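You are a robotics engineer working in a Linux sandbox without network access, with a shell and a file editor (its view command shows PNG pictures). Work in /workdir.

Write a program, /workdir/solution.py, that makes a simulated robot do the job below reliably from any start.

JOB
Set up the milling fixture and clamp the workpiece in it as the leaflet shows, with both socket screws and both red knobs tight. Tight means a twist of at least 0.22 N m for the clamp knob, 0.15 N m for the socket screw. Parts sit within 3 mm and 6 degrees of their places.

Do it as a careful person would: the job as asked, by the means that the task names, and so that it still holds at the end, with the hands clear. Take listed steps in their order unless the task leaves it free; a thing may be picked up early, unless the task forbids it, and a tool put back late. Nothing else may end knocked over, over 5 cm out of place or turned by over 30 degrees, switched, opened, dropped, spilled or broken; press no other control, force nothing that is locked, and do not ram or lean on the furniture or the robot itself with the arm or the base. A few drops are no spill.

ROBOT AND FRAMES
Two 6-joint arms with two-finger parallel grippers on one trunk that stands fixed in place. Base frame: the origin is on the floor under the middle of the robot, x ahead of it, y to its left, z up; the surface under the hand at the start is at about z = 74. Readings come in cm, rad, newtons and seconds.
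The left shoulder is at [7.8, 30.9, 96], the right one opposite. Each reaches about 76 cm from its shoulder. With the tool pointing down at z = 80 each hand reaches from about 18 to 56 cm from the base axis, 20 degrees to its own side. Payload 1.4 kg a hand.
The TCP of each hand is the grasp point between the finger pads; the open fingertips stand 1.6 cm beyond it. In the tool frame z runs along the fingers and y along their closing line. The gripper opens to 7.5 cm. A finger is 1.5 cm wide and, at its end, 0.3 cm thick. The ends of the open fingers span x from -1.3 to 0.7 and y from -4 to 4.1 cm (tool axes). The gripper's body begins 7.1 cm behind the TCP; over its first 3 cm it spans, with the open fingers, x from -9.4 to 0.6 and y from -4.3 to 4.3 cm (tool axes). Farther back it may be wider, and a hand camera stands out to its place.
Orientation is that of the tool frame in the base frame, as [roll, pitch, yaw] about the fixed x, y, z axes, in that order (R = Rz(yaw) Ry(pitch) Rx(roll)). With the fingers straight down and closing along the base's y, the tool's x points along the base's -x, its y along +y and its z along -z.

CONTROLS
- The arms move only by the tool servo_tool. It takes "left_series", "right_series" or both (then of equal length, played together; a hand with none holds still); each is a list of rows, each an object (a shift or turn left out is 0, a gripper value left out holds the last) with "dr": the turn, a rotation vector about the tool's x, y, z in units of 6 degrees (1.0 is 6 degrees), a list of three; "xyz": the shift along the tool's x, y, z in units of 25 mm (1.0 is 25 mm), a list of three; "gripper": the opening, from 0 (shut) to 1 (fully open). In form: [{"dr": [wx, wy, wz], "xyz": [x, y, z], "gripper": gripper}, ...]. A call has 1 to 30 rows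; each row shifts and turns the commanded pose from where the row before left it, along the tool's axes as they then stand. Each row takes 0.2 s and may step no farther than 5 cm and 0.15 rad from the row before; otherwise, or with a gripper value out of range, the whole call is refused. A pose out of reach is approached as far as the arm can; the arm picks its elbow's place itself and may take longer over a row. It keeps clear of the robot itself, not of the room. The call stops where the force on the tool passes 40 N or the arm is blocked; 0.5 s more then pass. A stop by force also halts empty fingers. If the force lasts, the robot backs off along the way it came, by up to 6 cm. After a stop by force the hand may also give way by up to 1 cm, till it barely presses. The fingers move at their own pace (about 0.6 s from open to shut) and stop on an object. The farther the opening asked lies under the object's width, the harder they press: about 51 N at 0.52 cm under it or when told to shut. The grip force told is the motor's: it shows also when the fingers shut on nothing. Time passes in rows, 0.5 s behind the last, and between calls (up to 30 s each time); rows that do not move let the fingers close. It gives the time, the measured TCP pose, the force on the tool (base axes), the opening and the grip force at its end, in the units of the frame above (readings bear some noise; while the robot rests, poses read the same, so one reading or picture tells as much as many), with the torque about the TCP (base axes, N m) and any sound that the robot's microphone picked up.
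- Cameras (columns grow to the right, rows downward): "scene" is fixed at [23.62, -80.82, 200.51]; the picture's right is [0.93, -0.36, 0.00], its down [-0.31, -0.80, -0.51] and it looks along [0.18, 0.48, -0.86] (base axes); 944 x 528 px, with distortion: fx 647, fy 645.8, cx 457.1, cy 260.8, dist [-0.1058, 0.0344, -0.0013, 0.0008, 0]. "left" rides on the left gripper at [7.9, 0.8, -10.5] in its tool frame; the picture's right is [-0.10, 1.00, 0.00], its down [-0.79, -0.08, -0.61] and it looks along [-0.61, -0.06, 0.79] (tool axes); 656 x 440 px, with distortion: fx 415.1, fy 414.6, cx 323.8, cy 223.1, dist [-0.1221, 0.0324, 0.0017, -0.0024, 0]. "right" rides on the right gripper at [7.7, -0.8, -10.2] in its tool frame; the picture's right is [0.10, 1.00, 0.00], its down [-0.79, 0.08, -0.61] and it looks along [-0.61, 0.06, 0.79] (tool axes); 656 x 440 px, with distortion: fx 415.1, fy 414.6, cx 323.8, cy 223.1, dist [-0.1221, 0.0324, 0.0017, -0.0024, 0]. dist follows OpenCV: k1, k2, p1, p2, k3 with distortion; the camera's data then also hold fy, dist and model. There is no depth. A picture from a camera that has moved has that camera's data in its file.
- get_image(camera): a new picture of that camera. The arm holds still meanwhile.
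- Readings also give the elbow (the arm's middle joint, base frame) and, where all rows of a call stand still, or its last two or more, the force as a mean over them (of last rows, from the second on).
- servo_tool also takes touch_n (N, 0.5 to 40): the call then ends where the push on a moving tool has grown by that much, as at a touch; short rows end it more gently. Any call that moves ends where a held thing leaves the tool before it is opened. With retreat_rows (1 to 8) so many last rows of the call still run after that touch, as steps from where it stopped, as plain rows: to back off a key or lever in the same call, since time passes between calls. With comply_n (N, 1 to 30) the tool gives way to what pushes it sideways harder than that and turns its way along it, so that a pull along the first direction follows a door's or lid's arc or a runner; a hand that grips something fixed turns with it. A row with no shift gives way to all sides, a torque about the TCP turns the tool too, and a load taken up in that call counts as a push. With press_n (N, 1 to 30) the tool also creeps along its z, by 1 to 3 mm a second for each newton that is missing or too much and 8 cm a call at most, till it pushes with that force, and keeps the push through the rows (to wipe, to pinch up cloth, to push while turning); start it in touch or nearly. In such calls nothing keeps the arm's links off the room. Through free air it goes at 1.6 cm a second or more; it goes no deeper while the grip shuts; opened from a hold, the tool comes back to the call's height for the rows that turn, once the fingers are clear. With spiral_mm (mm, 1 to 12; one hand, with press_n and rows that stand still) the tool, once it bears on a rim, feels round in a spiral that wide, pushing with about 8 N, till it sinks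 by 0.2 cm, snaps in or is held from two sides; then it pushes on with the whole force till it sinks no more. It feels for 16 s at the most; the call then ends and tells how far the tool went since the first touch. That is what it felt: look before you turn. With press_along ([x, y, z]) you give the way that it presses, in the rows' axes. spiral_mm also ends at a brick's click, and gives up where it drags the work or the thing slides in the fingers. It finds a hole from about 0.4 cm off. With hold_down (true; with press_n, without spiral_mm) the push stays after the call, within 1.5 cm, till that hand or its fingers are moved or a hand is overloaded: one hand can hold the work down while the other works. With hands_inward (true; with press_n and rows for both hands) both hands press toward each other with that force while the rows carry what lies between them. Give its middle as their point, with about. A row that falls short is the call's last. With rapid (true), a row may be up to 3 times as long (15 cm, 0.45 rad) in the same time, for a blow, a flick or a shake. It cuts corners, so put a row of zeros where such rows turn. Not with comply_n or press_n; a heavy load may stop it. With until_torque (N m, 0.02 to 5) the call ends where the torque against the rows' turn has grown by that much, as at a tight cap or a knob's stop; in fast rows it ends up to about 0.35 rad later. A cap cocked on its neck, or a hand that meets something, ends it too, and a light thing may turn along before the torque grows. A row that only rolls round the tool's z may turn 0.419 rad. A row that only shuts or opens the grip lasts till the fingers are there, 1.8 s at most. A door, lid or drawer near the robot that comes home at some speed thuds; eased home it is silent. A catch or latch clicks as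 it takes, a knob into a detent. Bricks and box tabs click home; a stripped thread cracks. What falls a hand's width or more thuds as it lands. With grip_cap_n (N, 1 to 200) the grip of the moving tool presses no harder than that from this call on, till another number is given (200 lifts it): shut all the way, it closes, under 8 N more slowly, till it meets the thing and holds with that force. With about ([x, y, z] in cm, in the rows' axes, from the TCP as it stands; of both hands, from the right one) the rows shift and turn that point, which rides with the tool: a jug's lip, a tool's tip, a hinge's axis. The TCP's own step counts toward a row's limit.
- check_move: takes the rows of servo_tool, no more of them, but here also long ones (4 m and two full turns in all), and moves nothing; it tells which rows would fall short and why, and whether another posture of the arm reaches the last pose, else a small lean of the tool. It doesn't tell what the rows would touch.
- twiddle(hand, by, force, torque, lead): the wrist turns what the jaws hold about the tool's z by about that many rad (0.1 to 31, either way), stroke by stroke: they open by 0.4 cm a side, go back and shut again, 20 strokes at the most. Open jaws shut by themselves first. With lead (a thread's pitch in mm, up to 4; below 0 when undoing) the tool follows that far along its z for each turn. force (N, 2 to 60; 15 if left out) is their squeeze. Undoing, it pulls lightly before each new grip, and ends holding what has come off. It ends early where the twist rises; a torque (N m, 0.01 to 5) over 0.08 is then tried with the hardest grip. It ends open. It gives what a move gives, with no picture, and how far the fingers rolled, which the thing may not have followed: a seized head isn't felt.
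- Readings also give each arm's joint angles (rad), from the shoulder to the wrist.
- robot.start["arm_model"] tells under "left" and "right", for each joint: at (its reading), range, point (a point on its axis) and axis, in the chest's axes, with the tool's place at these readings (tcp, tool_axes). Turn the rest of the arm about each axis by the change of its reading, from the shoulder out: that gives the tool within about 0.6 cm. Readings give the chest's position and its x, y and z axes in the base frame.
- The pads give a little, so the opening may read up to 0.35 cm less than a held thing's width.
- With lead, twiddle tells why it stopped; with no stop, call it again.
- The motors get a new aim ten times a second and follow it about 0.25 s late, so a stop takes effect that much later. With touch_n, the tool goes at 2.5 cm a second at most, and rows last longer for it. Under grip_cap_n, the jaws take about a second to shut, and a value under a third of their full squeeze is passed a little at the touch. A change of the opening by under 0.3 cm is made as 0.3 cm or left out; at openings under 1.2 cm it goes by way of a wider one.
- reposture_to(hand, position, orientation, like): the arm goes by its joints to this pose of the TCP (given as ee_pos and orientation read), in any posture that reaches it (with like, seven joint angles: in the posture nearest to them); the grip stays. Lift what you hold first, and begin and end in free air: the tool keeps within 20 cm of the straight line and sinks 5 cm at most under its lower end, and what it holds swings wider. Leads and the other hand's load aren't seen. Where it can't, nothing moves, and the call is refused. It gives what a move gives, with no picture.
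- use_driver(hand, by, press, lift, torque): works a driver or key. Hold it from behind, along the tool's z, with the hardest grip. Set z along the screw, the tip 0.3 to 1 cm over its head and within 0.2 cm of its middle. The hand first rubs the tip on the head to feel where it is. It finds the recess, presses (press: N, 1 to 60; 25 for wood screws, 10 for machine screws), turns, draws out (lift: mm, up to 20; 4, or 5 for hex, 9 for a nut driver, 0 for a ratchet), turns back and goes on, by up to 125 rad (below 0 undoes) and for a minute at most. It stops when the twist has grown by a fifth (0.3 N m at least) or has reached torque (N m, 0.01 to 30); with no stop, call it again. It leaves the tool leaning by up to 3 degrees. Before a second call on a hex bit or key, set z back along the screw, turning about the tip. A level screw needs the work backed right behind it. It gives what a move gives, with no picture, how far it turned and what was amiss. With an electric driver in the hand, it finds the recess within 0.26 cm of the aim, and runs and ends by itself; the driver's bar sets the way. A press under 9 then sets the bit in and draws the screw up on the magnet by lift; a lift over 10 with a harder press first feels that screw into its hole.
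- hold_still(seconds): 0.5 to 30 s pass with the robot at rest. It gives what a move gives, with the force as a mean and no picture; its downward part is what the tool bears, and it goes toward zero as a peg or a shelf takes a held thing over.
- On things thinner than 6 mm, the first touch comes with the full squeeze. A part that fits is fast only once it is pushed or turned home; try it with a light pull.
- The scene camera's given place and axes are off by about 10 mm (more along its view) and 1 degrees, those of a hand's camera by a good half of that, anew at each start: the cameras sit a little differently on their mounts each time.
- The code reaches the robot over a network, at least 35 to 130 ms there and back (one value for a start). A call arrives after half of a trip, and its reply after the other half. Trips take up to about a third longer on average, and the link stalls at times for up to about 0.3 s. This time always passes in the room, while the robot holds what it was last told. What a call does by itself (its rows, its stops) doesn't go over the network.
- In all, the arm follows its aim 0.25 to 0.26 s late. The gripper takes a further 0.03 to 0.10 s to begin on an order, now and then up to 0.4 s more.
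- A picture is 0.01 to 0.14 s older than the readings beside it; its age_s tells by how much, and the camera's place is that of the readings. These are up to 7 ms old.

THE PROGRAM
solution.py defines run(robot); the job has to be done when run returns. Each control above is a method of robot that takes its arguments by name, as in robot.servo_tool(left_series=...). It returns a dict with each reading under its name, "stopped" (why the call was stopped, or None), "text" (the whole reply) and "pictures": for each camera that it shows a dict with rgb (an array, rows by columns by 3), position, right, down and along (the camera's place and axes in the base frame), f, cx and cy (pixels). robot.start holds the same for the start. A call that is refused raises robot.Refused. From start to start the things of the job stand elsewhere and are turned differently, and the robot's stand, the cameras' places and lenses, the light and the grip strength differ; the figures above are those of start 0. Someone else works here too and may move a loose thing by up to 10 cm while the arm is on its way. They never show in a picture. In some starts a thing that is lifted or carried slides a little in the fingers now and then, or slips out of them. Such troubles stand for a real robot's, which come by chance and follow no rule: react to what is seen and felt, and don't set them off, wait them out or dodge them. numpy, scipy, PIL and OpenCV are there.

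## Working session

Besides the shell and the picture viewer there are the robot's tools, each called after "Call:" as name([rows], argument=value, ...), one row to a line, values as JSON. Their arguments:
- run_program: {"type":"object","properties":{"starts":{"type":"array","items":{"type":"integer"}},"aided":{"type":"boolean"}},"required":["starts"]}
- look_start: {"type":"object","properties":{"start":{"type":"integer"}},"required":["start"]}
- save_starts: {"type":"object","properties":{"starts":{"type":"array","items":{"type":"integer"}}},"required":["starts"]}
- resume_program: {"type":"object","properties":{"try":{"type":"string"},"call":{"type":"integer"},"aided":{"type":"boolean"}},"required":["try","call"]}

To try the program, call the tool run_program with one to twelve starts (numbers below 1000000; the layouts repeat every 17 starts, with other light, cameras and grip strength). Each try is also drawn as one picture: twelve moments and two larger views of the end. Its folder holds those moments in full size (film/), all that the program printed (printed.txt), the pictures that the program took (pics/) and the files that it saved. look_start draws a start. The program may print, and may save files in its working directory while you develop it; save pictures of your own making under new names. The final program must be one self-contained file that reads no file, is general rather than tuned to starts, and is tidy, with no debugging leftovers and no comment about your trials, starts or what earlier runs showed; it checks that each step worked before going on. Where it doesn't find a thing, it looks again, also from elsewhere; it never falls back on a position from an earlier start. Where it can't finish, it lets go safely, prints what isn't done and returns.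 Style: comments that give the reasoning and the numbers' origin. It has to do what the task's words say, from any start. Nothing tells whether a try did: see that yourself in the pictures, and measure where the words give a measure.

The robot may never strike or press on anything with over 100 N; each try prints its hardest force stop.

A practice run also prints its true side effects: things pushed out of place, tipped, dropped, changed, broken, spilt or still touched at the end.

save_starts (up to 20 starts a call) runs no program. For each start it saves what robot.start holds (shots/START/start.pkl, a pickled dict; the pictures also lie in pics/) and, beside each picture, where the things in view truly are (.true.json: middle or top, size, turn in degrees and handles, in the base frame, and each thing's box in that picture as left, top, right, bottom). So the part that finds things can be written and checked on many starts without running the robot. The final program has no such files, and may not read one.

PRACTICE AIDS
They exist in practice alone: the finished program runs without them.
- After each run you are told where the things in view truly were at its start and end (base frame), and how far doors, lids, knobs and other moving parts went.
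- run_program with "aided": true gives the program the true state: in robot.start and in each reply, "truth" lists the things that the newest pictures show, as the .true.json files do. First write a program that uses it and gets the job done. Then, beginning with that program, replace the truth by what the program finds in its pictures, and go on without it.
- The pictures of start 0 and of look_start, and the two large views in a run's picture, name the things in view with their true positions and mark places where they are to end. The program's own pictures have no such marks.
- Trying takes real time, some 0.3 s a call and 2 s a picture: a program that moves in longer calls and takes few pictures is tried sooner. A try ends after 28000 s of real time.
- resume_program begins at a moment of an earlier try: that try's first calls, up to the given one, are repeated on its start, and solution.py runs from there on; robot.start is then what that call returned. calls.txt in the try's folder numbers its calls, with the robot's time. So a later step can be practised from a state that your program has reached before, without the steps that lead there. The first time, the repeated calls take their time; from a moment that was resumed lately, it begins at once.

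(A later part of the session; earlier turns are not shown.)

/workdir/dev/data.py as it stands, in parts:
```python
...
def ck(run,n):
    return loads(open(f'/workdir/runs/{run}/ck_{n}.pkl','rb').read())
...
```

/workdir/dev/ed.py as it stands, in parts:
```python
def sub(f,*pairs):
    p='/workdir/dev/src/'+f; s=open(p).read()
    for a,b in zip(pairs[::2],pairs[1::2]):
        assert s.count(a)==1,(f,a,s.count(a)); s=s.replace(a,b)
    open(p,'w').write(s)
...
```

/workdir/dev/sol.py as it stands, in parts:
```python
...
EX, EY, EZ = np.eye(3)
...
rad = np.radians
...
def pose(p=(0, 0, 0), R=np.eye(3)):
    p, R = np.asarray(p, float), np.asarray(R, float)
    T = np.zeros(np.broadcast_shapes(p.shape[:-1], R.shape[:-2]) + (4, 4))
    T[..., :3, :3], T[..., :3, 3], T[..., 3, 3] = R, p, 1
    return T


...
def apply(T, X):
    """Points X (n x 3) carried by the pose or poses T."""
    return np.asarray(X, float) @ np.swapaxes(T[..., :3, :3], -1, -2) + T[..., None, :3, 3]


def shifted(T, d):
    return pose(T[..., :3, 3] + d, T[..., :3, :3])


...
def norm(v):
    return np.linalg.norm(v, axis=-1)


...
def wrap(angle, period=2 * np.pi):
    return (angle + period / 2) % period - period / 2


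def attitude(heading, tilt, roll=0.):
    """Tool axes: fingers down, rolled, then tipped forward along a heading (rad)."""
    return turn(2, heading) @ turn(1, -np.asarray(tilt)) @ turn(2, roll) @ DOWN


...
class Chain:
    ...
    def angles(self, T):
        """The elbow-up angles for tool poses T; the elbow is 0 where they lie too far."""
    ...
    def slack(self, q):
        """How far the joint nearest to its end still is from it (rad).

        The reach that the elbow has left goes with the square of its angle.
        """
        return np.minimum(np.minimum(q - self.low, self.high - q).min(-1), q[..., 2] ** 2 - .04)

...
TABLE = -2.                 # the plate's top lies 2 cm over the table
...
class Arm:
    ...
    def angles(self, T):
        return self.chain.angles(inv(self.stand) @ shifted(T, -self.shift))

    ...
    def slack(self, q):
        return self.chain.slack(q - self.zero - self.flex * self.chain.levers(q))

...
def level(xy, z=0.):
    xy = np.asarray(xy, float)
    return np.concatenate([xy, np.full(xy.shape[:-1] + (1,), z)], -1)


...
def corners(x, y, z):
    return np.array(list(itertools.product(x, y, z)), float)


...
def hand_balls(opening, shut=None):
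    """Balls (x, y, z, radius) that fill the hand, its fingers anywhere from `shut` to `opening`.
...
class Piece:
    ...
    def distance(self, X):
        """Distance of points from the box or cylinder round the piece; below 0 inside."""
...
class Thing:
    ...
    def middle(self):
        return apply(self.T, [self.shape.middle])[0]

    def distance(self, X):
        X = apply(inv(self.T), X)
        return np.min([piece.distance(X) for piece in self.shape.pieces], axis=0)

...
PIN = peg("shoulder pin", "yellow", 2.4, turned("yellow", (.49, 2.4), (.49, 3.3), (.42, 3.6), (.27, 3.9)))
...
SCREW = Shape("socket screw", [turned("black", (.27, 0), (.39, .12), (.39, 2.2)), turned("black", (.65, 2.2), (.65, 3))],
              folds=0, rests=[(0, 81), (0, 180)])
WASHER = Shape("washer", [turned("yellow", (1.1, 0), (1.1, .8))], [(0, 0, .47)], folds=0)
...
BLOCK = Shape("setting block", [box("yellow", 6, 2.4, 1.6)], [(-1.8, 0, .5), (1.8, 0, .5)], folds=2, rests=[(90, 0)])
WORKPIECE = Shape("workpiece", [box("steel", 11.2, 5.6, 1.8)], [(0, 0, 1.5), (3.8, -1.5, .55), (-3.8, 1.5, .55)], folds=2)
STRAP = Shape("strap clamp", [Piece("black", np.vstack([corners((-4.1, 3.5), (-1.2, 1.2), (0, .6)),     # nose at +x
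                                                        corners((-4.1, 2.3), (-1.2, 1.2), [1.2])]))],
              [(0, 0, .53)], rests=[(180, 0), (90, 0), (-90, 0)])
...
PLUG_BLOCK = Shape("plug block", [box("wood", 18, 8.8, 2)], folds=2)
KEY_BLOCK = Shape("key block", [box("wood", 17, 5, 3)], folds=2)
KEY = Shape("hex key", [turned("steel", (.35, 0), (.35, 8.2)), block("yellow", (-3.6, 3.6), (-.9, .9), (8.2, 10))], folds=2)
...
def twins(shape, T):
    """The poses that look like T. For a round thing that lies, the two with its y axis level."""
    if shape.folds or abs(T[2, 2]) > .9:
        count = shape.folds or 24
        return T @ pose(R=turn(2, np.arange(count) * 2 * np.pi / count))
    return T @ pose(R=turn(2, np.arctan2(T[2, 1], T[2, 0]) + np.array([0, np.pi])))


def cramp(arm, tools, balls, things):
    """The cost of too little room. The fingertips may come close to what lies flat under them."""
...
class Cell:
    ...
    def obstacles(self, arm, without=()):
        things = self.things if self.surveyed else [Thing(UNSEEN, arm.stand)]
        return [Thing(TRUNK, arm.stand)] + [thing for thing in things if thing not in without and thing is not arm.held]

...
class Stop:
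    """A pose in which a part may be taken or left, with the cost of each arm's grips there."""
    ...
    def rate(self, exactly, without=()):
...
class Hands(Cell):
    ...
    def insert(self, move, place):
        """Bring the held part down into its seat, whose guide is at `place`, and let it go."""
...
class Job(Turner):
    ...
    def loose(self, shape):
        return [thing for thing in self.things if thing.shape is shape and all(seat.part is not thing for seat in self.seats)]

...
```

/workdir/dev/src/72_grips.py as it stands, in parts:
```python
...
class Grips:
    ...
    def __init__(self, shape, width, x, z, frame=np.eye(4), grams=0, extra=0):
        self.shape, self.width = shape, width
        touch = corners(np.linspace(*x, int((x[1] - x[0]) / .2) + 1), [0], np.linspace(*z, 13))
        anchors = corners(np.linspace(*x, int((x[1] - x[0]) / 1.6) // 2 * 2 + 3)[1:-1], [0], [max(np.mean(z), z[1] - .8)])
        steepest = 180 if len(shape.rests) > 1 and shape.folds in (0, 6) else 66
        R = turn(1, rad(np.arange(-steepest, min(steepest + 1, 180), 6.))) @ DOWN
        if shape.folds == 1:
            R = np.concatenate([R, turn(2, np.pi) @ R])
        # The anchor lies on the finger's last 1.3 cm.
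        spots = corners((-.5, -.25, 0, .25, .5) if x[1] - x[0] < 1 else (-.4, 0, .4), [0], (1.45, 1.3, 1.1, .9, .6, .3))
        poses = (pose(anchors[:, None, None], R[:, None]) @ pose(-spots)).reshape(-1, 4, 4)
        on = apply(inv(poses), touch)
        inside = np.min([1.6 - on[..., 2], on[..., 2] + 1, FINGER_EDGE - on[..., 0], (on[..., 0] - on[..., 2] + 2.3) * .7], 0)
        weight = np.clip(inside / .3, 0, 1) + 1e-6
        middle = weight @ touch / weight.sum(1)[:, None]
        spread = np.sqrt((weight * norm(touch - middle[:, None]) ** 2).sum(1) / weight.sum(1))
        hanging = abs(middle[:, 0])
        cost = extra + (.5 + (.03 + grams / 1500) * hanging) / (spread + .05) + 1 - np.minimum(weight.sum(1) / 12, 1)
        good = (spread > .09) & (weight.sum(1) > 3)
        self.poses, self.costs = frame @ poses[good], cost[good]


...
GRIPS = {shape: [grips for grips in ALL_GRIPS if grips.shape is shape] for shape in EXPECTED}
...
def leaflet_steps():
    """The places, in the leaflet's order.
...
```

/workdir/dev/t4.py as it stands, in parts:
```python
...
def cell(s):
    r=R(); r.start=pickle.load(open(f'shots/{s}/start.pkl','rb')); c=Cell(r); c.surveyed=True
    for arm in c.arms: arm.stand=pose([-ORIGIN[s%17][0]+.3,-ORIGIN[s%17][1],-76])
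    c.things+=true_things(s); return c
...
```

```bash
cd /workdir && cat dev/e12.py dev/rec.py dev/ed.py dev/build.sh dev/t4.py dev/t12.py dev/data.py dev/truth.py; ls runs | tail -30; df -h /workdir | tail -1
```

```text
def run(robot):
    robot=Rec(robot)
    def job():
        DEV['skip']=1
        c=DEV['cell']=Job(robot); c.look_around(); c.work(); checkpoint(c,'end'); c.stand_clear()
    guarded(robot,job)
import pickle, time, os, sys, traceback, io
np.set_printoptions(precision=2, suppress=True, linewidth=200)
class Rec:
    """dev only: logs replies"""
    def __init__(self, robot, first=0):
        self.r=robot; self.Refused=robot.Refused; self.start=robot.start; self.log=[]; self.last=robot.start; self.first=first; self.pics=0; DEV['robot']=self
    def __getattr__(self, name):
        if name.startswith('__') or name in ('r','log'): raise AttributeError(name)
        def call(**k):
            try: x=getattr(self.r,name)(**k)
            except self.Refused as e:
                self.log.append((name,k,'REFUSED '+str(e))); LOG('REFUSED',name,e); raise
            y={a:b for a,b in x.items() if a!='pictures'}
            y['pictures']={c:{a:b for a,b in p.items() if a!='rgb'} for c,p in (x.get('pictures') or {}).items()}
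            self.log.append((name,k,y))
            if 't' in x: self.last=x
            self.reply=x
            if x.get('stopped'): LOG('    STOPPED',x['stopped'])
            return x
        return call
    @property
    def n(self): return self.first+sum(not isinstance(x[2],str) for x in self.log)
    def dump(self):
        pickle.dump((dict(self.start),self.log),open('log.pkl','wb')); open('dev.txt','w').write('\n'.join(DEV['lines'])+'\n')
DEV={'lines':[],'robot':None,'pic':0}
def _names():
    out={}
    for k,v in globals().items():
        if isinstance(v,Shape) or (isinstance(v,type) and v.__module__==Shape.__module__): out[id(v)]=k
    return out
def dumps(x):
    names=_names(); f=io.BytesIO()
    class P(pickle.Pickler):
        def persistent_id(self,o):
            if isinstance(o,Rec): return 'ROBOT'
            if isinstance(o,View): o.__dict__.pop('image',None); o.__dict__.pop('open',None)
            return names.get(id(o))
    P(f).dump(x); return f.getvalue()
def loads(b,robot=None):
    class U(pickle.Unpickler):
        def persistent_load(self,k): return robot if k=='ROBOT' else globals()[k]
    return U(io.BytesIO(b)).load()
def checkpoint(x,tag=''):
    n=DEV['robot'].n; open(f'ck_{n}.pkl','wb').write(dumps(x)); LOG(f'== ck {n} {tag}')
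def LOG(*a,view=None,things=()):
    r=DEV['robot']
    if r is None: return
    line=f"{r.n:4d} {r.last.get('t',0):6.0f} "+' '.join(f'{x:.2f}' if isinstance(x,float) else str(x) for x in a)
    if view is not None:
        DEV['pic']+=1; tr=TRUTH(things[0]) if things else None
        if tr is not None: line+=f" ERR{(things[0].middle-tr[0]).round(2)} y{tr[1]:.0f} t{tr[2]:.0f}"; view.truth=tr
        line+=f" #{DEV['pic']}"
        im=cv2.resize(view.rgb,None,fx=2,fy=2,interpolation=cv2.INTER_CUBIC); im=(255*(im/255.)**.7).astype(np.uint8)
        for t in things:
            for u,v in shown_edges(view,t)[1]*2+.5: im[max(int(v),0):int(v)+2,max(int(u),0):int(u)+2]=(255,0,255)
        u,v=(view.project([things[0].middle])[0]*2).astype(int) if things else view.size
        u,v=np.clip(u,260,im.shape[1]-260),np.clip(v,220,im.shape[0]-220)
        im=np.ascontiguousarray(im[v-220:v+220,u-260:u+260]); cv2.putText(im,f"#{DEV['pic']}",(5,20),0,.7,(255,255,0),2)
        cv2.imwrite(f"o_{DEV['pic']}.jpg",im[:,:,::-1])
        open(f"v_{DEV['pic']}.pkl",'wb').write(dumps((view,things)))
    DEV['lines'].append(line)
def guarded(robot,f):
    try: f()
    except Exception as e: LOG(traceback.format_exc()[-900:]); print(repr(e))
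    finally: robot.dump()
def KEEP(name,x):
    if DEV['robot'] is not None: open(f"{name}_{DEV['robot'].n}.pkl",'wb').write(dumps(x))
def resumed(robot,run,n):
    robot=Rec(robot,n); c=loads(open(f'/workdir/runs/{run}/ck_{n}.pkl','rb').read(),robot); DEV['cell']=c; return robot,c
ORIGIN={0:(47,-5),1:(47,5),2:(42,-15),3:(52,-10),4:(42,-10),5:(42,-5),6:(52,-5),7:(47,-10),8:(47,-15),9:(52,0),10:(47,-5),11:(47,5),12:(52,-10),14:(52,-10),13:(42,-5),15:(42,0),16:(47,0)}
def TRUTH(thing):
    """true middle (plate frame), yaw, tilt of the nearest thing of that kind"""
    r=DEV['robot']; t=r.reply.get('truth') if r and hasattr(r,'log') and r.log else None
    if not t: return None
    t=t['things'] if isinstance(t,dict) else t
    c=DEV.get('cell'); o=-c.arms[0].stand[:3,:3].T@c.arms[0].stand[:3,3]
    o=min((np.r_[x-.3,y,76] for x,y in ORIGIN.values()),key=lambda p:norm(p-o))
    own=[(np.array(x['centre'])-o,x['yaw'],x['tilt']) for x in t if x['name'].split()[-1]==thing.shape.name.split()[-1] and ('block' not in x['name'] or x['name']==thing.shape.name)]
    return min(own,key=lambda x:norm(x[0]-thing.middle)) if own else None
def sub(f,*pairs):
    p='/workdir/dev/src/'+f; s=open(p).read()
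    for a,b in zip(pairs[::2],pairs[1::2]):
        assert s.count(a)==1,(f,a,s.count(a)); s=s.replace(a,b)
    open(p,'w').write(s)
def cut(f,a,b,new):
    p='/workdir/dev/src/'+f; s=open(p).read()
    i=s.index(a); j=s.index(b,i+1) if b else len(s); open(p,'w').write(s[:i]+new+s[j:])
#!/bin/bash
cd /workdir; cat dev/src/*.py "$@" > solution.py; cat dev/src/*.py dev/rec.py > dev/sol.py; python3 -m py_compile solution.py
from data import *
from truth import ORIGIN
import time
class R: pass
def cell(s):
    r=R(); r.start=pickle.load(open(f'shots/{s}/start.pkl','rb')); c=Cell(r); c.surveyed=True
    for arm in c.arms: arm.stand=pose([-ORIGIN[s%17][0]+.3,-ORIGIN[s%17][1],-76])
    c.things+=true_things(s); return c
if __name__=='__main__':
  for s in map(int,sys.argv[1:]):
    c=cell(s); t0=time.time(); out=[]; done=[]
    for step in leaflet_steps():
        for seat in step:
            loose=[t for t in c.things if t.shape is seat.shape and t not in done]; txt=seat.shape.name[-5:]
            if not loose: txt+='?'
            for k in range(5 if loose else 0):
                m=plan(c,seat,loose)
                if m is None: txt+=' NONE'; c.things.remove(loose[0]); break
                txt+=f' {m.arm.side[0]}{m.cost:.0f}'
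                if m.seat: c.things.remove(m.thing); break
                m.thing.T=m.end; txt+=f'(t{np.degrees(np.arccos(m.end[2,2])):.0f})'
            done.append(seat); c.things.append(seat); out.append(txt)
    print(s,f'{time.time()-t0:.0f}s','|'.join(out),flush=True)
from data import *
for s,n in ((17,209),(18,172),(26,260),(28,219),(30,439)):
    c=ck(f'028_start{s}',n); seat=c.seats[2]
    g=Stop(c,SCREW,seat.at(seat.lowest),seat=seat); out=[]
    for t in c.loose(SCREW):
        S=Stop(c,SCREW,t.T,t); a=S.costs.min(); S.rate(False); b=S.costs.min()
        r=min((t.middle-apply(x.stand,[x.chain.base])[0] for x in c.arms),key=norm)
        near=min(((o.distance(t.middle[None])[0],o.shape.name) for o in c.things if o is not t))
        out.append(f'r{norm(r[:2]):.0f} rel{np.degrees(wrap(np.arctan2(t.T[1,2],t.T[0,2])-np.arctan2(r[1],r[0]))):.0f} exact {a:.1f} rough {b:.1f} {near[1]} {near[0]:.1f}')
    print(s,'goal %.1f'%g.costs.min(),out)
from replay import *
import json
from sol import *
import sol
np.set_printoptions(precision=2, suppress=True, linewidth=200)
def shot(f):
    j=json.load(open(f[:-4]+'.json')); j['rgb']=cv2.imread(f)[:,:,::-1].copy(); return j
def load(d):
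    r=Replay(d); c=Cell(r); V,truth=pickle.load(open(d+'/views.pkl','rb')); views=[]
    for v in V:
        arm=c.arms[v['side']=='left']; w=View(arm,shot(v['file'])); w.links,w.opening=v['links'],v['opening']; w.file=v['file']; views.append(w)
    return c,views,truth
def grid(ims,n):
    ims=list(ims)
    while len(ims)%n: ims.append(ims[0]*0)
    return np.vstack([np.hstack(ims[i:i+n]) for i in range(0,len(ims),n)])
def save(f,im): cv2.imwrite(f,np.clip(im,0,255).astype(np.uint8)[:,:,::-1])
def calibrated(d):
    """cell with a calibration like the program's (cached), views"""
    c,views,truth=load(d); f=d+'/cal.pkl'
    if os.path.exists(f):
        c.calibration.sights,c.calibration.tips,c.calibration.values=pickle.load(open(f,'rb')); c.calibration.misses(c.calibration.values)
    else:
        for arm in c.arms:
            own=[v for v in views if v.arm is arm]
            if len(own)<8: continue
            c.calibration.tips[arm.side]=fingertip_pixels(own[:13])
            for v in own[:26]:
                if len(c.calibration.sights[arm.side])<13: c.learn_from(v)
            c.calibration.solve()
        pickle.dump((c.calibration.sights,c.calibration.tips,c.calibration.values),open(f,'wb'))
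    return c,views
def crop(v,p,half,n=240):
    """upright virtual close-up of point p, +-half cm"""
    C=v.camera; z=unit(p-C[:3,3]); x=np.cross(z,EZ); x=unit(x) if norm(x)>.05 else EY; y=np.cross(z,x)
    g=np.linspace(-half,half,n); X=p+g[None,:,None]*x+g[:,None,None]*y
    U=v.project(X.reshape(-1,3)).reshape(n,n,2).astype(np.float32)
    return cv2.remap(v.rgb,U,None,cv2.INTER_CUBIC)
SH={'rest button':BUTTON,'heel post':POST,'shoulder pin':PIN,'tooling ball':BALL,'socket screw':SCREW,'thick washer':WASHER,'clamp knob':KNOB,'setting block':BLOCK,'aluminum workpiece':WORKPIECE,'strap clamp':STRAP,'plug block':PLUG_BLOCK,'key block':KEY_BLOCK,'yellow hex key':KEY}
def true_things(s):
    from truth import truth
    out=[]
    for t in truth(s):
        if t['name'] not in SH: continue
        sh=SH[t['name']]; R=turn(2,rad(t['yaw']+180*(sh is STRAP)))@turn(1,rad(t['tilt']))
        out.append(Thing(sh,pose(t['c']-R@sh.middle,R)))
    return out
def overlay(v,camera,things,p,half,n=240,gamma=.7,others=()):
    z=unit(p-camera[:3,3]); x=np.cross(z,EZ); x=unit(x) if norm(x)>.05 else EY; y=np.cross(z,x)
    g=np.linspace(-half,half,n); X=p+g[None,:,None]*x+g[:,None,None]*y
    U=v.pixels(apply(inv(camera),X.reshape(-1,3))).reshape(n,n,2).astype(np.float32)
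    im=(255*(cv2.remap(v.rgb,U,None,cv2.INTER_CUBIC)/255.)**gamma).astype(np.uint8)
    for t in things:
        X=shown_edges(v,t,others)[0]-camera[:3,3]; X=X/(X@z)[:,None]*norm(p-camera[:3,3])
        for a,b in np.c_[X@x,X@y]: 
            i,j=int(round((b/half+1)*(n-1)/2)),int(round((a/half+1)*(n-1)/2))
            if 0<=i<n-1 and 0<=j<n-1: im[i:i+2,j:j+2]=(255,0,255)
    return im
def ck(run,n):
    return loads(open(f'/workdir/runs/{run}/ck_{n}.pkl','rb').read())
def vw(run,k):
    return loads(open(f'/workdir/runs/{run}/v_{k}.pkl','rb').read())
def drawn(view,things,extra=None,txt='',size=(260,220)):
    im=cv2.resize(view.rgb,None,fx=2,fy=2,interpolation=cv2.INTER_CUBIC); im=(255*(im/255.)**.7).astype(np.uint8)
    for t in things:
        for u,v in shown_edges(view,t)[1]*2+.5: im[max(int(v),0):int(v)+2,max(int(u),0):int(u)+2]=(255,0,255)
    if extra is not None:
        for u,v in view.project(extra[view.shows(extra)])*2+.5: im[max(int(v),0):int(v)+2,max(int(u),0):int(u)+2]=(0,255,0)
    u,v=(view.project([things[0].middle])[0]*2).astype(int); a,b=size
    u,v=np.clip(u,a,im.shape[1]-a),np.clip(v,b,im.shape[0]-b)
    im=np.ascontiguousarray(im[v-b:v+b,u-a:u+a]); cv2.putText(im,txt,(5,20),0,.6,(255,255,0),2); return im
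import json,glob,pickle,numpy as np
ORIGIN={0:(47,-5),1:(47,5),2:(42,-15),3:(52,-10),4:(42,-10),5:(42,-5),6:(52,-5),7:(47,-10),8:(47,-15),9:(52,0),10:(47,-5),11:(47,5),12:(52,-10),14:(52,-10),13:(42,-5),15:(42,0),16:(47,0)}
def truth(s):
    s%=17; T={}
    for f in glob.glob(f'/workdir/shots/{s}/pics/*.true.json'):
        for t in json.load(open(f))['things']: T[t['name'],tuple(np.round(t['centre']))]=t
    for f in glob.glob(f'/workdir/runs/01[123]_start{s}/views.pkl'):
        for t in pickle.load(open(f,'rb'))[1]:
            if not any(k[0]==t['name'] and np.linalg.norm(np.array(k[1])-t['centre'])<1.5 for k in T): T[t['name'],tuple(np.round(t['centre']))]=t
    o=np.r_[ORIGIN[s],76]-[.2,0,0]
    return [dict(name=t['name'],c=(np.array(t['centre'])-o).round(2).tolist(),size=t['size'],yaw=t['yaw'],tilt=t['tilt']) for t in T.values()]
if __name__=='__main__':
    import sys
    for t in truth(int(sys.argv[1])): print(t)
015_start9
016_start0
016_start4
016_start9
017_start4
018_start4
019_start4
020_start4
021_start4
022_start0
022_start13
022_start4
022_start5
023_start4
024_start13
025_start13
026_start11
026_start13
026_start4
027_start4
028_start17
028_start18
028_start19
028_start21
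028_start22
028_start26
028_start28
028_start30
029_start19
030_start22
/dev/vda        252G  7.2G   74G   9% /
```

```bash
cd /workdir && dev/build.sh dev/rec.py dev/e12.py && (timeout 560 python3 dev/t4.py 0 1 2 3 4 5 6 7 8 > /tmp/t4a.txt 2>&1 & timeout 560 python3 dev/t4.py 9 10 11 12 13 14 15 16 > /tmp/t4b.txt 2>&1; wait; cat /tmp/t4a.txt /tmp/t4b.txt)
```

```text
0 26s block r2|screw r7|screw?|r pin l3|r pin l3|utton l3|utton l3| ball l4| post l2| post l5|piece r8|clamp l2|clamp r2|asher r4|asher r5| knob r1| knob r1
1 46s block l2|screw r15(t81) l4|screw?|r pin l3|r pin l3|utton l3|utton l28(t90) r12| ball l3| post l2| post r2|piece l5|clamp l2|clamp l2|asher r5|asher r4| knob r2| knob r1
2 44s block r2|screw r13(t81) l5|screw?|r pin r3|r pin r3|utton l3|utton r3| ball r4| post l1| post r2|piece l2|clamp r2|clamp r2|asher r4|asher r4| knob r1| knob r2
3 40s block r2|screw r5|screw r7|r pin r3|r pin r3|utton l3|utton r4| ball l13(t0) r3| post l2| post r4|piece NONE|clamp r3|clamp NONE|asher r4|asher r4| knob r1| knob r1
4 46s block r1|screw r5|screw r13(t81) r4|r pin r3|r pin l3|utton r3|utton l3| ball r3| post r2| post r2|piece l1|clamp r2|clamp r2|asher r4|asher r4| knob r1| knob r1
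5 64s block r2|screw r13(t81) l4|screw?|r pin r3|r pin l3|utton r3|utton r3| ball r3| post l1| post r2|piece l1|clamp r2|clamp r10(t0) r2|asher r4|asher r4| knob r1| knob r1
6 27s block r11|screw r5|screw?|r pin r3|r pin l3|utton l3|utton l4| ball l8| post l2| post NONE|piece l3|clamp l2|clamp r2|asher r4|asher r4| knob l1| knob r1
7 29s block r1|screw r5|screw?|r pin r3|r pin l3|utton l3|utton l4| ball r3| post l1| post r2|piece NONE|clamp r2|clamp r2|asher r4|asher r4| knob r1| knob r1
8 46s block r1|screw r6|screw NONE|r pin r3|r pin r3|utton l6|utton l10| ball r3| post l2| post l12(t0) r2|piece l3|clamp r2|clamp NONE|asher r4|asher r5| knob r1| knob r1
9 35s block r5|screw r14(t81) l4|screw r19(t81) r5|r pin l3|r pin l4|utton l3|utton l3| ball l5| post l2| post l5|piece l5|clamp l2|clamp r2|asher r5|asher r7| knob l1| knob r1
10 47s block r2|screw l5|screw r16(t81) r5|r pin l3|r pin l3|utton l3|utton r4| ball r3| post l2| post l5|piece l3|clamp r9(t0) l2|clamp r2|asher r4|asher r4| knob r1| knob r1
11 45s block l2|screw r14(t81) l4|screw r16(t81) r5|r pin l3|r pin l3|utton l3|utton l3| ball r3| post l2| post r1|piece l2|clamp l2|clamp r3|asher r5|asher r4| knob l1| knob r1
12 53s block r2|screw r10|screw?|r pin r3|r pin r3|utton r3|utton l21(t90) l12| ball l14(t0) r3| post l2| post r3|piece NONE|clamp r2|clamp r3|asher r4|asher r4| knob r1| knob r3
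13 45s block r1|screw r12(t81) l4|screw?|r pin r3|r pin l3|utton l3|utton r3| ball l3| post l1| post r2|piece l1|clamp l2|clamp r2|asher r4|asher r4| knob r1| knob r1
14 37s block r2|screw r5|screw r11|r pin r3|r pin NONE|utton r3|utton l7| ball r6| post l2| post l13(t0) r2|piece l4|clamp r2|clamp r3|asher r4|asher r4| knob r1| knob r1
15 48s block r2|screw r12(t81) l4|screw?|r pin l3|r pin l5|utton l3|utton r3| ball l3| post l1| post l2|piece l1|clamp l2|clamp r2|asher r4|asher r4| knob l1| knob r1
16 55s block l1|screw r12(t81) l4|screw?|r pin r3|r pin l3|utton l3|utton l3| ball r4| post l2| post l3|piece l1|clamp r9(t0) l2|clamp r2|asher l4|asher NONE| knob r1| knob r7
```

```bash
cd /workdir && cat dev/src/50_calib.py
```

```text
# --------------------------------------------------------------------------- calibration

def plate_edges():
    """Rows of a point on the rings' or the top's outline, its tangent and its colour step."""
    ring = circle(24)
    steps = [[.6, .2, -.8]] * 2 + [[-.6, -.3, .75]] * 2 + [[.58] * 3] * 2 + [[-.58] * 3]
    edges = [np.c_[level(hole, RING_HEIGHT) + RING_RADIUS * ring, np.cross(EZ, ring), np.tile(step, (24, 1))]
             for hole, step in zip(HOLES, steps)]
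    top = corners(PLATE_X, PLATE_Y, [0])[[0, 2, 3, 1, 0]]
    for a, b in zip(top, top[1:]):
        edges.append(np.c_[a + np.linspace(.03, .97, 30)[:, None] * (b - a),
                           np.tile(np.r_[unit(b - a), 0, 0, 0], (30, 1))])
    return np.vstack(edges)


PLATE_EDGES = plate_edges()


def dark_spots(view):
    value = cv2.GaussianBlur(view.rgb.max(2), (0, 0), .8).astype(np.float32) + 6
    around = cv2.morphologyEx(value, cv2.MORPH_CLOSE, np.ones((35, 35), np.uint8))
    _, _, stats, middles = cv2.connectedComponentsWithStats(((value < .55 * around) & view.free(10)).view(np.uint8))
    area = stats[:, 4]
    return middles[(area > 12) & (area < 1200) & (area > .45 * stats[:, 2] * stats[:, 3])]


def match_holes(view):
    """A rough camera pose from the pattern of the plate's holes, or None.

    The arm's readings may be 6 degrees off, so the pattern is allowed to be shifted freely,
    turned somewhat and scaled by a quarter.
    """
    spots = dark_spots(view)
    if len(spots) < 5:
        return None
    seen, holes = view.on_level(spots, 0)[:, :2] @ [1, 1j], HOLES @ [1, 1j]
    best = 0, None
    for a, b in itertools.combinations(holes, 2):
        factor = (seen[None] - seen[:, None]) / (b - a)
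        first, second = np.nonzero((abs(abs(factor) - 1.02) < .22) & (abs(np.angle(factor)) < .5))
        if abs(b - a) > 6 and len(first):
            guess = seen[first, None] + factor[first, second, None] * (holes - a)
            apart = abs(guess[..., None] - seen)
            score = np.exp(-(apart.min(2) / .6) ** 2).sum(1)
            best = max(best, (score.max(), apart[score.argmax()]), key=lambda x: x[0])
    if best[0] < 3.8:
        return None
    near, which = best[1].min(1) < 1, best[1].argmin(1)
    camera = shifted(view.camera, level([(s := (holes - seen[which])[near].mean()).real, s.imag]))
    for reach in (10, 5):
        if near.sum() < 5:
            return None
        miss = lambda v: np.r_[(view.pixels(apply(inv(nudged(camera, v)), level(HOLES[near])))
                                - spots[which[near]]).ravel(), v[:3] * .2, v[3:] * 5]
        camera = nudged(camera, least_squares(miss, np.zeros(6), loss="soft_l1").x)
        apart = norm(view.pixels(apply(inv(camera), level(HOLES)))[:, None] - spots)
        near, which = apart.min(1) < reach, apart.argmin(1)
    return camera


def fit_camera(view, camera, edges, reaches, doubt):
    """Refine a camera pose, which may be `doubt` cm off, on edges whose places are known.

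    Gives the pose, its information matrix, and the number and the share of edges that agree.
    """
    shown = sample(view.free(10), view.pixels(apply(inv(camera), edges[:, :3])), cv2.INTER_NEAREST) > 0
    X, tangent, contrast = np.hsplit(edges[shown], 3)
    if len(X) < 20:
        return camera, np.zeros((6, 6)), 0, 0
    start, prior = camera, np.diag([1., 1, 1, 400, 400, 400]) / doubt ** 2
    for reach in reaches:
        at = view.pixels(apply(inv(camera), X))
        normals = unit(view.pixels(apply(inv(camera), X + .01 * tangent)) - at)[:, ::-1] * [-1, 1]
        offset, height = find_edges(view.image, at, normals, contrast, reach)
        weight = (height > 4) / (1 + (offset * 4 / reach) ** 2)
        J = -edge_rows(view, camera, X, normals, camera[:3, 3])
        information = J.T * weight @ J
        camera = nudged(camera, np.linalg.solve(information + prior,
                                                J.T @ (weight * offset) + prior @ gap(start, camera)))
    good = ((abs(offset) < .6) & (height > 4)).sum()
    return camera, information, good, good / len(X)


def fingertip_pixels(views):
    """The open fingers' corners in the picture; they are what is dark in nearly all views."""
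    grey = np.percentile([view.image.mean(2) for view in views], 75, axis=0)
    tips = []
    for u, v in np.round(views[0].pixels(apply(inv(views[0].arm.eye), FINGERTIPS))).astype(int):
        left, top = u - 65, v - 70
        window = grey[top:top + 150, left:left + 130]
        middle = (np.median(window[:15]) + np.percentile(window[-30:], 20)) / 2
        _, labels, stats, _ = cv2.connectedComponentsWithStats((window < middle).view(np.uint8))
        finger = 1 + stats[1:, 4].argmax()
        row = top + stats[finger, 1]
        column = left + int(round(np.nonzero(labels[row - top + 1] == finger)[0].mean()))
        light = np.median(grey[row - 8:row - 3, column - 8:column + 9])
        dark = np.percentile(grey[row + 4:row + 10, column - 2:column + 3], 30)
        cover = np.clip((light - grey[row - 4:row + 8, column - 10:column + 11]) / (light - dark), 0, 1)
        rows = np.arange(row - 4, row + 8)
        edge = np.interp(.5, np.maximum.accumulate(cover[:, 9:12].mean(1)), rows)
        mass = np.clip(cover - .2, 1e-6, .6)
        tips.append([column + np.interp(edge + 3, rows, mass @ np.arange(-10, 11) / mass.sum(1)), edge])
    return views[0].rays(tips)[:, :2]


class Calibration:
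    """Works out the robot's true geometry from pictures of the plate and of the fingertips.

    For each arm: the joints' zeros, their flex under weight, and the camera's seat. For
    both: where the robot stands. The priors are the sizes of error that the task states.
    """

    ARM_PRIOR = np.r_[[.035] * 6, 1e-5, .015, .015, .03, .03, 1e-5, [.6] * 3, [.012] * 3]
    STAND_PRIOR = np.array([100, 100, 1, .006, .01, .3])
    NOISE = np.diag([.025] * 3 + [.0008] * 3) ** 2      # what the model leaves unexplained

    def __init__(self, arms):
        self.arms = arms
        self.nominal = [(arm.stand, arm.eye) for arm in arms]
        self.sights = {arm.side: [] for arm in arms}
        self.tips = {}
        self.values = np.zeros(6 + 18 * len(arms))

    def add(self, view, camera, information):
        spread = np.linalg.inv(information + 1e-3 * np.eye(6)) * .5 + self.NOISE
        self.sights[view.arm.side].append((view.links, camera, np.linalg.cholesky(np.linalg.inv(spread)).T))

    def misses(self, values):
        misses = [values]
        for arm, (stand, eye), own in zip(self.arms, self.nominal, values[6:].reshape(-1, 18) * self.ARM_PRIOR):
            arm.stand = nudged(stand, values[:6] * self.STAND_PRIOR)
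            arm.zero, arm.flex, arm.eye = own[:6], own[6:12], nudged(eye, own[12:])
            if self.sights[arm.side]:
                links, cameras, weights = map(np.array, zip(*self.sights[arm.side]))
                miss = (weights @ gap(arm.tool(arm.true(links)) @ arm.eye, cameras)[..., None])[..., 0]
                misses.append((miss / (1 + (norm(miss)[:, None] / 8) ** 2) ** .35).ravel())
            if arm.side in self.tips:
                X = apply(inv(arm.eye), FINGERTIPS)
                misses.append((X[:, :2] / X[:, 2:] - self.tips[arm.side]).ravel() / .0015)
        return np.concatenate(misses)

    def solve(self):
        self.values = least_squares(self.misses, self.values, x_scale="jac", max_nfev=40).x
        self.misses(self.values)
```

```bash
cd /workdir && cat > dev/t14.py <<'E'
from t4 import *
c=cell(3); arm=c.arms[0]; base=apply(arm.stand,[arm.chain.base])[0]
print(arm.chain.lengths, arm.chain.wrist, arm.chain.low, arm.chain.high, base)
for opening in (0,3):
  balls=hand_balls(opening)
  for h in (.1,.6,1.3,1.9,2.6):
    out=[]
    for roll in (0,30,60,90,115):
        best=(0,0)
        for lean in range(20,80):
            R=attitude(0,rad(lean),rad(roll))
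            tip=corners((-.7,.7),(-opening/2-.3,opening/2+.3),[1.6])@R.T; low=tip[tip[:,2].argmin()]
            if ((balls[:,:3]@R.T)[:,2]-balls[:,3])[balls[:,2]<0].min()-low[2]+h<.1: continue
            r=np.arange(50,80,.25); T=pose(np.c_[base[0]+r,base[1]+0*r,TABLE+h+0*r]-R@[0,0,1.3]*[1,1,0]-low*[0,0,1],R)
            ok=arm.slack(arm.angles(T))>.03
            if ok.any(): best=max(best,(r[ok].max(),lean))
        out.append(best)
    print(opening,h,[(float(a),b) for a,b in out])
for s in range(17):
    c=cell(s)
    for t in c.things[3:]:
        if t.shape in (PLUG_BLOCK,KEY_BLOCK,KEY): continue
        rs=[t.middle-apply(x.stand,[x.chain.base])[0] for x in c.arms]; r=min(rs,key=norm)
        if norm(r[:2])>(54 if t.shape in (SCREW,STRAP,WORKPIECE,BLOCK) or abs(t.T[2,2])<.9 else 62):
            ax=t.T[:3,2] if abs(t.T[2,2])<.9 else t.T[:3,0]
            near=min(((o.distance(t.middle[None])[0],o.shape.name) for o in c.things if o is not t))
            print(s,t.shape.name,' '.join(f'r{norm(r[:2]):.1f} rel{np.degrees(wrap(np.arctan2(ax[1],ax[0])-np.arctan2(r[1],r[0]),np.pi)):.0f}' for r in sorted(rs,key=norm) if norm(r[:2])<78),t.middle[:2].round(1),near[1],f'{near[0]:.1f}')
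E
python3 dev/t14.py; ls runs/028_start17 | grep -v '^[ov]_\|^ck' 
```

```text
[ 2.   26.4  25.23  7.4 ] [ -4.4   -0.   -16.63] [-2.58 -1.54  0.15 -1.3  -1.54 -2.06] [3.02 2.06 2.81 1.78 1.54 2.06] [-45.7 -20.   20. ]
0 0.1 [(70.0, 51), (70.75, 53), (73.75, 62), (73.75, 58), (72.5, 47)]
0 0.6 [(70.5, 53), (71.5, 55), (74.25, 65), (74.25, 61), (73.25, 50)]
0 1.3 [(71.5, 56), (72.25, 58), (75.0, 68), (75.0, 65), (74.0, 53)]
0 1.9 [(72.25, 58), (73.0, 60), (75.25, 70), (75.25, 68), (74.5, 56)]
0 2.6 [(72.75, 60), (73.75, 63), (75.75, 73), (75.75, 72), (75.0, 59)]
3 0.1 [(70.0, 51), (71.75, 56), (75.0, 68), (75.0, 66), (73.75, 53)]
3 0.6 [(70.5, 53), (72.25, 58), (75.25, 70), (75.5, 69), (74.25, 55)]
3 1.3 [(71.5, 56), (73.0, 60), (75.75, 73), (75.75, 72), (75.0, 59)]
3 1.9 [(72.25, 58), (73.5, 62), (76.0, 75), (76.0, 76), (75.5, 62)]
3 2.6 [(72.75, 60), (74.25, 65), (76.25, 78), (76.25, 79), (76.0, 65)]
0 workpiece r60.3 rel68 r69.4 rel14 [16.1 14.9] plate 7.1
1 workpiece r62.7 rel46 [21.6 31.7] shoulder pin 14.7
1 socket screw r62.2 rel-23 [ 21.2 -40.8] washer 19.9
2 setting block r54.4 rel34 r61.7 rel-84 [13.6  7.9] plate 4.6
3 heel post r63.8 rel-21 r73.7 rel30 [15.3 -1.4] plate 6.3
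3 workpiece r73.0 rel-70 r74.8 rel62 [21.8 12.2] plate 12.8
3 strap clamp r63.9 rel-34 [ 18. -15.] plate 9.0
5 strap clamp r55.4 rel-44 [ 19.7 -26.5] plate 15.7
6 heel post r62.7 rel-72 r67.3 rel54 [11.8 10. ] plate 2.8
6 workpiece r63.5 rel6 r75.7 rel-44 [15.8 19.1] heel post 7.7
6 setting block r66.4 rel38 [ 20.6 -28.7] plate 18.0
7 workpiece r60.0 rel70 r72.3 rel17 [17.  23.6] rest button 9.0
8 rest button r64.5 rel88 r69.3 rel35 [18.9 20.4] rest button 3.8
8 rest button r67.3 rel21 r68.1 rel-32 [20.  15.9] rest button 3.8
8 strap clamp r59.5 rel68 [ 18.8 -13.4] key block 9.1
8 socket screw r62.4 rel-18 [ 19.5 -31.6] key block 5.9
9 workpiece r61.1 rel-52 [14.7 20.6] plate 8.0
9 washer r65.2 rel62 r75.3 rel-68 [ 16.9 -11.8] socket screw 7.1
9 socket screw r54.8 rel-78 [  3.8 -53.5] key block 12.8
9 socket screw r64.6 rel-73 r68.0 rel-19 [13.3 -3.8] plate 4.3
10 workpiece r57.7 rel-53 [16.9 32.1] heel post 13.3
10 socket screw r60.9 rel29 r70.7 rel82 [17.1 -5.8] rest button 7.8
11 setting block r58.7 rel56 r68.6 rel1 [14.7  5.5] plate 5.7
11 socket screw r60.9 rel79 r73.3 rel-49 [ 18.  -18.9] key block 9.6
11 socket screw r60.2 rel66 r62.4 rel8 [12.7 -2.7] plate 3.7
12 workpiece r74.5 rel-86 [26.6 22. ] tooling ball 15.6
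12 strap clamp r55.0 rel-75 [  3.5 -44.5] washer 5.9
12 clamp knob r62.2 rel-41 [ 16.2 -13.5] plate 7.2
14 shoulder pin r71.4 rel42 r73.9 rel-89 [20.4  7. ] tooling ball 7.1
14 tooling ball r64.5 rel88 r72.3 rel-40 [15.2  1.1] plate 6.2
14 workpiece r55.2 rel26 r68.1 rel-31 [ 6.9 23.2] rest button 6.1
14 strap clamp r56.1 rel60 [  2.4 -48.8] clamp knob 8.9
15 shoulder pin r62.7 rel41 r64.3 rel-16 [20.3  1.7] tooling ball 3.5
15 setting block r57.1 rel80 r75.9 rel-49 [ 20.7 -20.8] plate 13.1
16 workpiece r56.6 rel2 [15.8 26.3] plate 13.2
16 washer r67.3 rel-64 r67.8 rel63 [19.8  0.6] tooling ball 5.9
16 clamp knob r66.8 rel18 [ 26. -26.] plate 20.3
calls.txt
dev.txt
film
film.png
log.pkl
pics
printed.txt
solution.py
views_131.pkl
```

```bash
cd /workdir && python3 - <<'E'
import sys; sys.path.insert(0,'dev')
from ed import *
sub('72_grips.py','''        if shape.folds == 1:
            R =''','''        if shape.folds == 1 or width == shape.height:       # no twin has the camera on the other side
            R =''')
E
dev/build.sh dev/rec.py dev/e12.py; cat > dev/t15.py <<'E'
from t4 import *
for s in range(17):
    c=cell(s); c.things+=[leaflet_steps()[0][0]]
    for t in c.things[3:-1]:
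        if t.shape in (PLUG_BLOCK,KEY_BLOCK,KEY): continue
        rs=[t.middle-apply(x.stand,[x.chain.base])[0] for x in c.arms]; r=min(rs,key=norm)
        if norm(r[:2])>(54 if t.shape in (SCREW,STRAP,WORKPIECE,BLOCK) or abs(t.T[2,2])<.9 else 62):
            S=Stop(c,t.shape,t.T,t); own=np.concatenate([g.costs for _ in c.arms for g in GRIPS[t.shape]]); a=(S.costs+own).min(); n=np.isfinite(S.costs).sum(); S.rate(False)
            if a>6: print(s,t.shape.name,f'r{norm(r[:2]):.1f} exact {a:.1f} n{n} rough {(S.costs+own).min():.1f}')
E
python3 dev/t15.py
```

```text
0 workpiece r60.3 exact 6.1 n8 rough 4.5
3 workpiece r73.0 exact inf n0 rough inf
6 setting block r66.4 exact 6.6 n2 rough 6.3
7 workpiece r60.0 exact inf n0 rough 7.3
8 strap clamp r59.5 exact inf n0 rough inf
8 socket screw r62.4 exact inf n0 rough 3.7
12 workpiece r74.5 exact inf n0 rough inf
14 shoulder pin r71.4 exact inf n0 rough 12.3
16 washer r67.3 exact inf n0 rough 6.4
```

```bash
cd /workdir && cat > dev/t16.py <<'E'
from t4 import *
def scan(s,shape,z,width,k=0):
    c=cell(s); c.things+=[leaflet_steps()[0][0]]
    t=max((t for t in c.things if t.shape is shape),key=lambda t:min(norm(t.middle-apply(x.stand,[x.chain.base])[0]) for x in c.arms))
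    print(s,shape.name,t.middle,[ (o.shape.name,o.middle.round(1)) for o in c.things if o is not t and norm(o.middle-t.middle)<16])
    for arm in c.arms:
        r=t.middle-apply(arm.stand,[arm.chain.base])[0]
        g=corners(np.arctan2(r[1],r[0])+rad(np.arange(-45,46,5)),rad(np.arange(20,70,3)),rad(np.arange(-100,101,5)))
        R=attitude(*g.T); T=pose(level(t.middle[:2],TABLE+z)-R@[.2,0,1.3],R)
        ok=arm.slack(arm.angles(T))>.04; g,T=g[ok],T[ok]
        if not len(T): print(arm.side,'none'); continue
        cr=cramp(arm,T,hand_balls(width+1.4,width),c.obstacles(arm,[t])); ok=np.isfinite(cr); g,T,cr=g[ok],T[ok],cr[ok]
        inc=np.degrees(np.arcsin(abs(T[:,2,1])))
        for i in inc.argsort()[:1]: print(arm.side,len(T),'incl %.0f'%inc[i],np.degrees(g[i]-[np.arctan2(r[1],r[0]),0,0]),'cramp %.1f'%cr[i],'slack',arm.slack(arm.angles(T[i])))
        ok=cr<1.5
        if ok.any(): print('   roomy: incl %.0f'%inc[ok].min())
scan(14,PIN,3.0,1); scan(14,PIN,2.0,1.6); scan(16,WASHER,.55,2.2); scan(8,SCREW,.6,1.3); scan(9,SCREW,.6,1.3)
E
python3 dev/t16.py
```

```text
14 shoulder pin [20.4  7.  -0.1] [('tooling ball', array([15.2,  1.1,  0.1])), ('setting block', array([6.6, 4.6, 0.8]))]
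right 839 incl 17 [25. 59. 20.] cramp 0.8 slack 0.07111194786538794
   roomy: incl 17
left 318 incl 39 [-20.  62. -45.] cramp 0.7 slack 0.041481088408251675
   roomy: incl 39
14 shoulder pin [20.4  7.  -0.1] [('tooling ball', array([15.2,  1.1,  0.1])), ('setting block', array([6.6, 4.6, 0.8]))]
right 330 incl 21 [20. 56. 25.] cramp 1.0 slack 0.044270764399122885
   roomy: incl 21
left 116 incl 43 [-20.  62. -50.] cramp 0.8 slack 0.059392062012555195
   roomy: incl 43
16 washer [19.8  0.6 -1.6] [('tooling ball', array([13.6, -1.7,  0.1])), ('setting block', array([6.6, 4.6, 0.8]))]
8 socket screw [ 19.5 -31.6  -1.5] [('hex key', array([ 11. , -32.1,   3.5])), ('key block', array([ 10.2, -27.2,  -0.5]))]
left none
9 socket screw [13.3 -3.8 -1.5] [('plate', array([ 2.,  0., -1.])), ('stud', array([ 0. , -7.8,  3.2])), ('shoulder pin', array([ 9.8, 10.7, -0.1])), ('washer', array([ 16.9, -11.8,  -1.6])), ('setting block', array([6.6, 4.6, 0.8]))]
right 18 incl 0 [-25.  41.   0.] cramp 1.1 slack 0.10767244234819545
   roomy: incl 0
```

```bash
cd /workdir && cat > dev/t16.py <<'E'
from t4 import *
def scan(c,t,za,width,gape=2.2):
    anchor=apply(t.T,[[0,0,za]])[0]; axis=t.T[:3,2]
    print(t.shape.name,t.middle,[ (o.shape.name,o.middle.round(1)) for o in c.things if o is not t and norm(o.middle-t.middle)<12])
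    balls=hand_balls(width+gape,width)
    for arm in c.arms:
        r=t.middle-apply(arm.stand,[arm.chain.base])[0]
        g=corners(np.arctan2(r[1],r[0])+rad(np.arange(-70,71,5)),rad(np.arange(10,70,3)),rad(np.arange(-100,101,5)))
        R=attitude(*g.T); T=pose(anchor-R@[.2,0,1.3],R)
        lift=np.maximum(TABLE+.1-((T[:,2,:3]@balls[balls[:,2]>.9,:3].T-balls[balls[:,2]>.9,3]).min(1)+T[:,2,3]),0); T=shifted(T,lift[:,None]*EZ)
        ok=(arm.slack(arm.angles(T))>.04)&(abs(T[:,2,1])<.5); g,T,lift=g[ok],T[ok],lift[ok]
        if not len(T): print(arm.side,'none'); continue
        cr=cramp(arm,T,balls,c.obstacles(arm,[t])); ok=np.isfinite(cr); g,T,cr,lift=g[ok],T[ok],cr[ok],lift[ok]
        inc=np.degrees(np.arcsin(abs(T[:,2,1]))); mis=np.degrees(np.arcsin(abs(T[:,:3,1]@axis))); b=99
        for i in np.lexsort((mis,inc.round(-0)//3)):
            if mis[i]<b-4: b=mis[i]; print(' ',arm.side,len(T),'incl %.0f mis %.0f lift %.2f'%(inc[i],mis[i],lift[i]),np.degrees(g[i]-[np.arctan2(r[1],r[0]),0,0]),'cramp %.1f'%cr[i],'slack %.2f'%arm.slack(arm.angles(T[i])))
c=cell(8); c.things+=[leaflet_steps()[0][0]]
scan(c,max((t for t in c.things if t.shape is SCREW),key=lambda t:t.middle[0]),2.6,1.3)
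for s,n in ((17,209),(18,172),(26,260),(28,219),(30,439)):
    c=ck(f'028_start{s}',n)
    for t in c.loose(SCREW):
        S=Stop(c,SCREW,t.T,t); print(s,'exact',S.costs.min())
        if S.costs.min()>5: scan(c,t,2.6,1.3)
E
python3 dev/t16.py
```

```text
socket screw [ 19.5 -31.6  -1.5] [('hex key', array([ 11. , -32.1,   3.5])), ('key block', array([ 10.2, -27.2,  -0.5]))]
  right 3 incl 29 mis 35 lift 0.78 [-25.  40.  50.] cramp 4.6 slack 0.10
left none
17 exact inf
socket screw [ 13.28 -31.53  -1.4 ] [('key block', array([  8.5, -33. ,  -0.5])), ('hex key', array([  8.1, -37.7,   3.5]))]
  right 695 incl 1 mis 47 lift 0.00 [-30.  16.   5.] cramp 5.9 slack 0.04
  right 695 incl 10 mis 42 lift 0.09 [-50.  25.  25.] cramp 5.1 slack 0.14
  right 695 incl 20 mis 35 lift 0.43 [-60.  37.  35.] cramp 3.7 slack 0.17
  right 695 incl 23 mis 28 lift 0.53 [-65.  43.  35.] cramp 4.8 slack 0.09
left none
18 exact inf
socket screw [ 21.19 -40.94  -1.4 ] []
  right 716 incl 0 mis 40 lift 0.00 [55. 52.  0.] cramp 3.4 slack 0.13
  right 716 incl 4 mis 27 lift 0.00 [-55.  52.  -5.] cramp 5.0 slack 0.10
  right 716 incl 11 mis 20 lift 0.18 [-55.  46. -15.] cramp 1.4 slack 0.04
  right 716 incl 17 mis 13 lift 0.36 [-55.  43. -25.] cramp 6.9 slack 0.07
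  right 716 incl 20 mis 5 lift 0.36 [-30.  25. -55.] cramp 4.5 slack 0.04
  right 716 incl 21 mis 0 lift 0.39 [-30.  25. -60.] cramp 5.6 slack 0.10
left none
18 exact 0.7989018332686403
26 exact 0.2668839579709635
26 exact inf
socket screw [13.25 -3.88 -1.4 ] [('plate', array([ 2.,  0., -1.])), ('setting block', array([6.5, 4.6, 0.8])), ('washer', array([ 17.1, -11.8,  -1.6]))]
  right 1066 incl 0 mis 6 lift 0.00 [-20.  37.   0.] cramp 1.5 slack 0.07
  right 1066 incl 10 mis 2 lift 0.16 [-25.  43.  15.] cramp 4.5 slack 0.26
  left 312 incl 0 mis 20 lift 0.00 [20. 43.  0.] cramp 1.3 slack 0.08
  left 312 incl 3 mis 12 lift 0.00 [25. 43.  5.] cramp 1.8 slack 0.04
  left 312 incl 10 mis 6 lift 0.16 [25. 43. 15.] cramp 1.2 slack 0.11
  left 312 incl 18 mis 0 lift 0.39 [25. 46. 25.] cramp 4.2 slack 0.35
28 exact 1.205447838966565
28 exact 1.2709692357748152
30 exact 0.2950756990184163
```

Call:
look_start(start=8)

```text
t: 0.0
left_ee_pos: [30.76, 29.93, 98.33]
left_orientation: [-3.122, 0.012, 3.133]
left_ft_force: [0.0, -0.4, -0.4]
left_wrist_torque: [0.01, -0.03, 0.03]
left_opening: 7.49
left_grasp_force: 0.1
left_joint angles: [-0.007, 0.063, 0.0, 1.747, 1.321, 1.55, -0.016]
left_elbow: [9.68, 30.0, 122.29]
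right_ee_pos: [26.55, -29.5, 98.72]
right_orientation: [3.134, 0.018, -3.133]
right_ft_force: [0.1, 0.4, -1.1]
right_wrist_torque: [0.0, -0.02, -0.01]
right_opening: 7.49
right_grasp_force: 0.1
right_joint angles: [0.016, -0.103, 0.0, 1.892, 1.335, 1.564, 0.007]
right_elbow: [5.29, -30.0, 122.3]
chest position: [-0.0, -0.0, 95.99]
chest axes: [[1.0, 0.0004, 0.0], [-0.0004, 1.0, 0.0], [0.0, 0.0, 1.0]]
pictures: runs/031_start8/pics/000_scene.png, runs/031_start8/pics/000_right.png, runs/031_start8/pics/000_left.png
```

View /workdir/runs/031_start8/pics/000_scene.png

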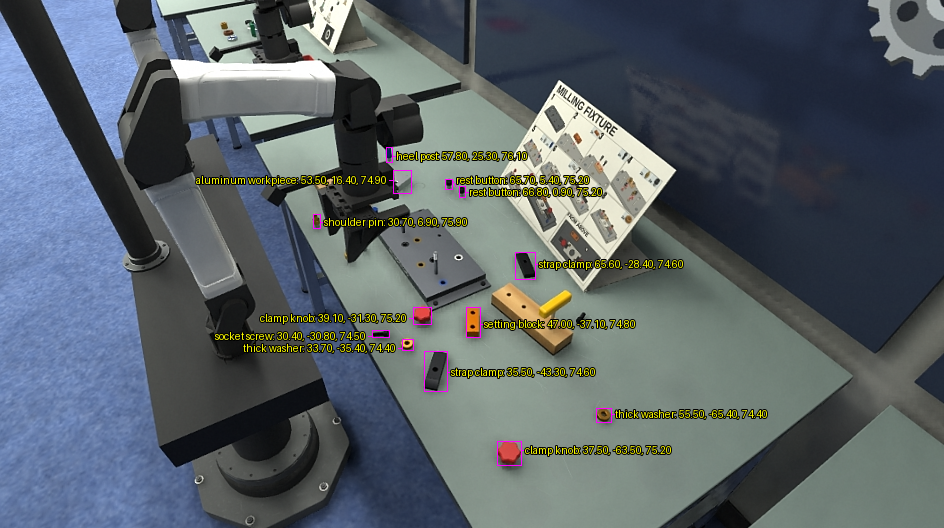

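```bash
cd /workdir && cat > dev/t17.py <<'E'
from data import *
c=ck('028_start18',172); t=max(c.loose(SCREW),key=lambda t:t.middle[0]); print(t.T)
arm=c.arms[0]; g=GRIPS[SCREW][1]; print(g.width,len(g.poses))
for T in twins(SCREW,t.T):
    tools=T@g.poses; balls=hand_balls(g.width+1.4,g.width)
    low=(tools[:,2,:3]@balls[:,:3].T-balls[:,3]).min(-1)+tools[:,2,3]-TABLE
    sl=arm.slack(arm.angles(tools)); print('incl',abs(tools[:,2,1]).max(),(low>.04).sum(),(sl>.04).sum(),((low>.04)&(sl>.04)).sum())
    ok=(low>.04)&(sl>.04)
    if ok.any():
        for o in c.obstacles(arm,[t]):
            cr=cramp(arm,tools[ok],balls,[o])
            if cr.min()>1: print(o.shape.name,cr.min(),o.T[:3,3])
E
python3 dev/t17.py
```

```text
[[  0.    -1.     0.    21.19]
 [  0.16   0.     0.99 -42.42]
 [ -0.99   0.     0.16  -1.63]
 [  0.     0.     0.     1.  ]]
3.0 3600
incl 0.30901699437494756 0 300 0
incl 7.405406725552848e-18 274 302 19
hex key inf [  8.16 -38.    -1.5 ]
```

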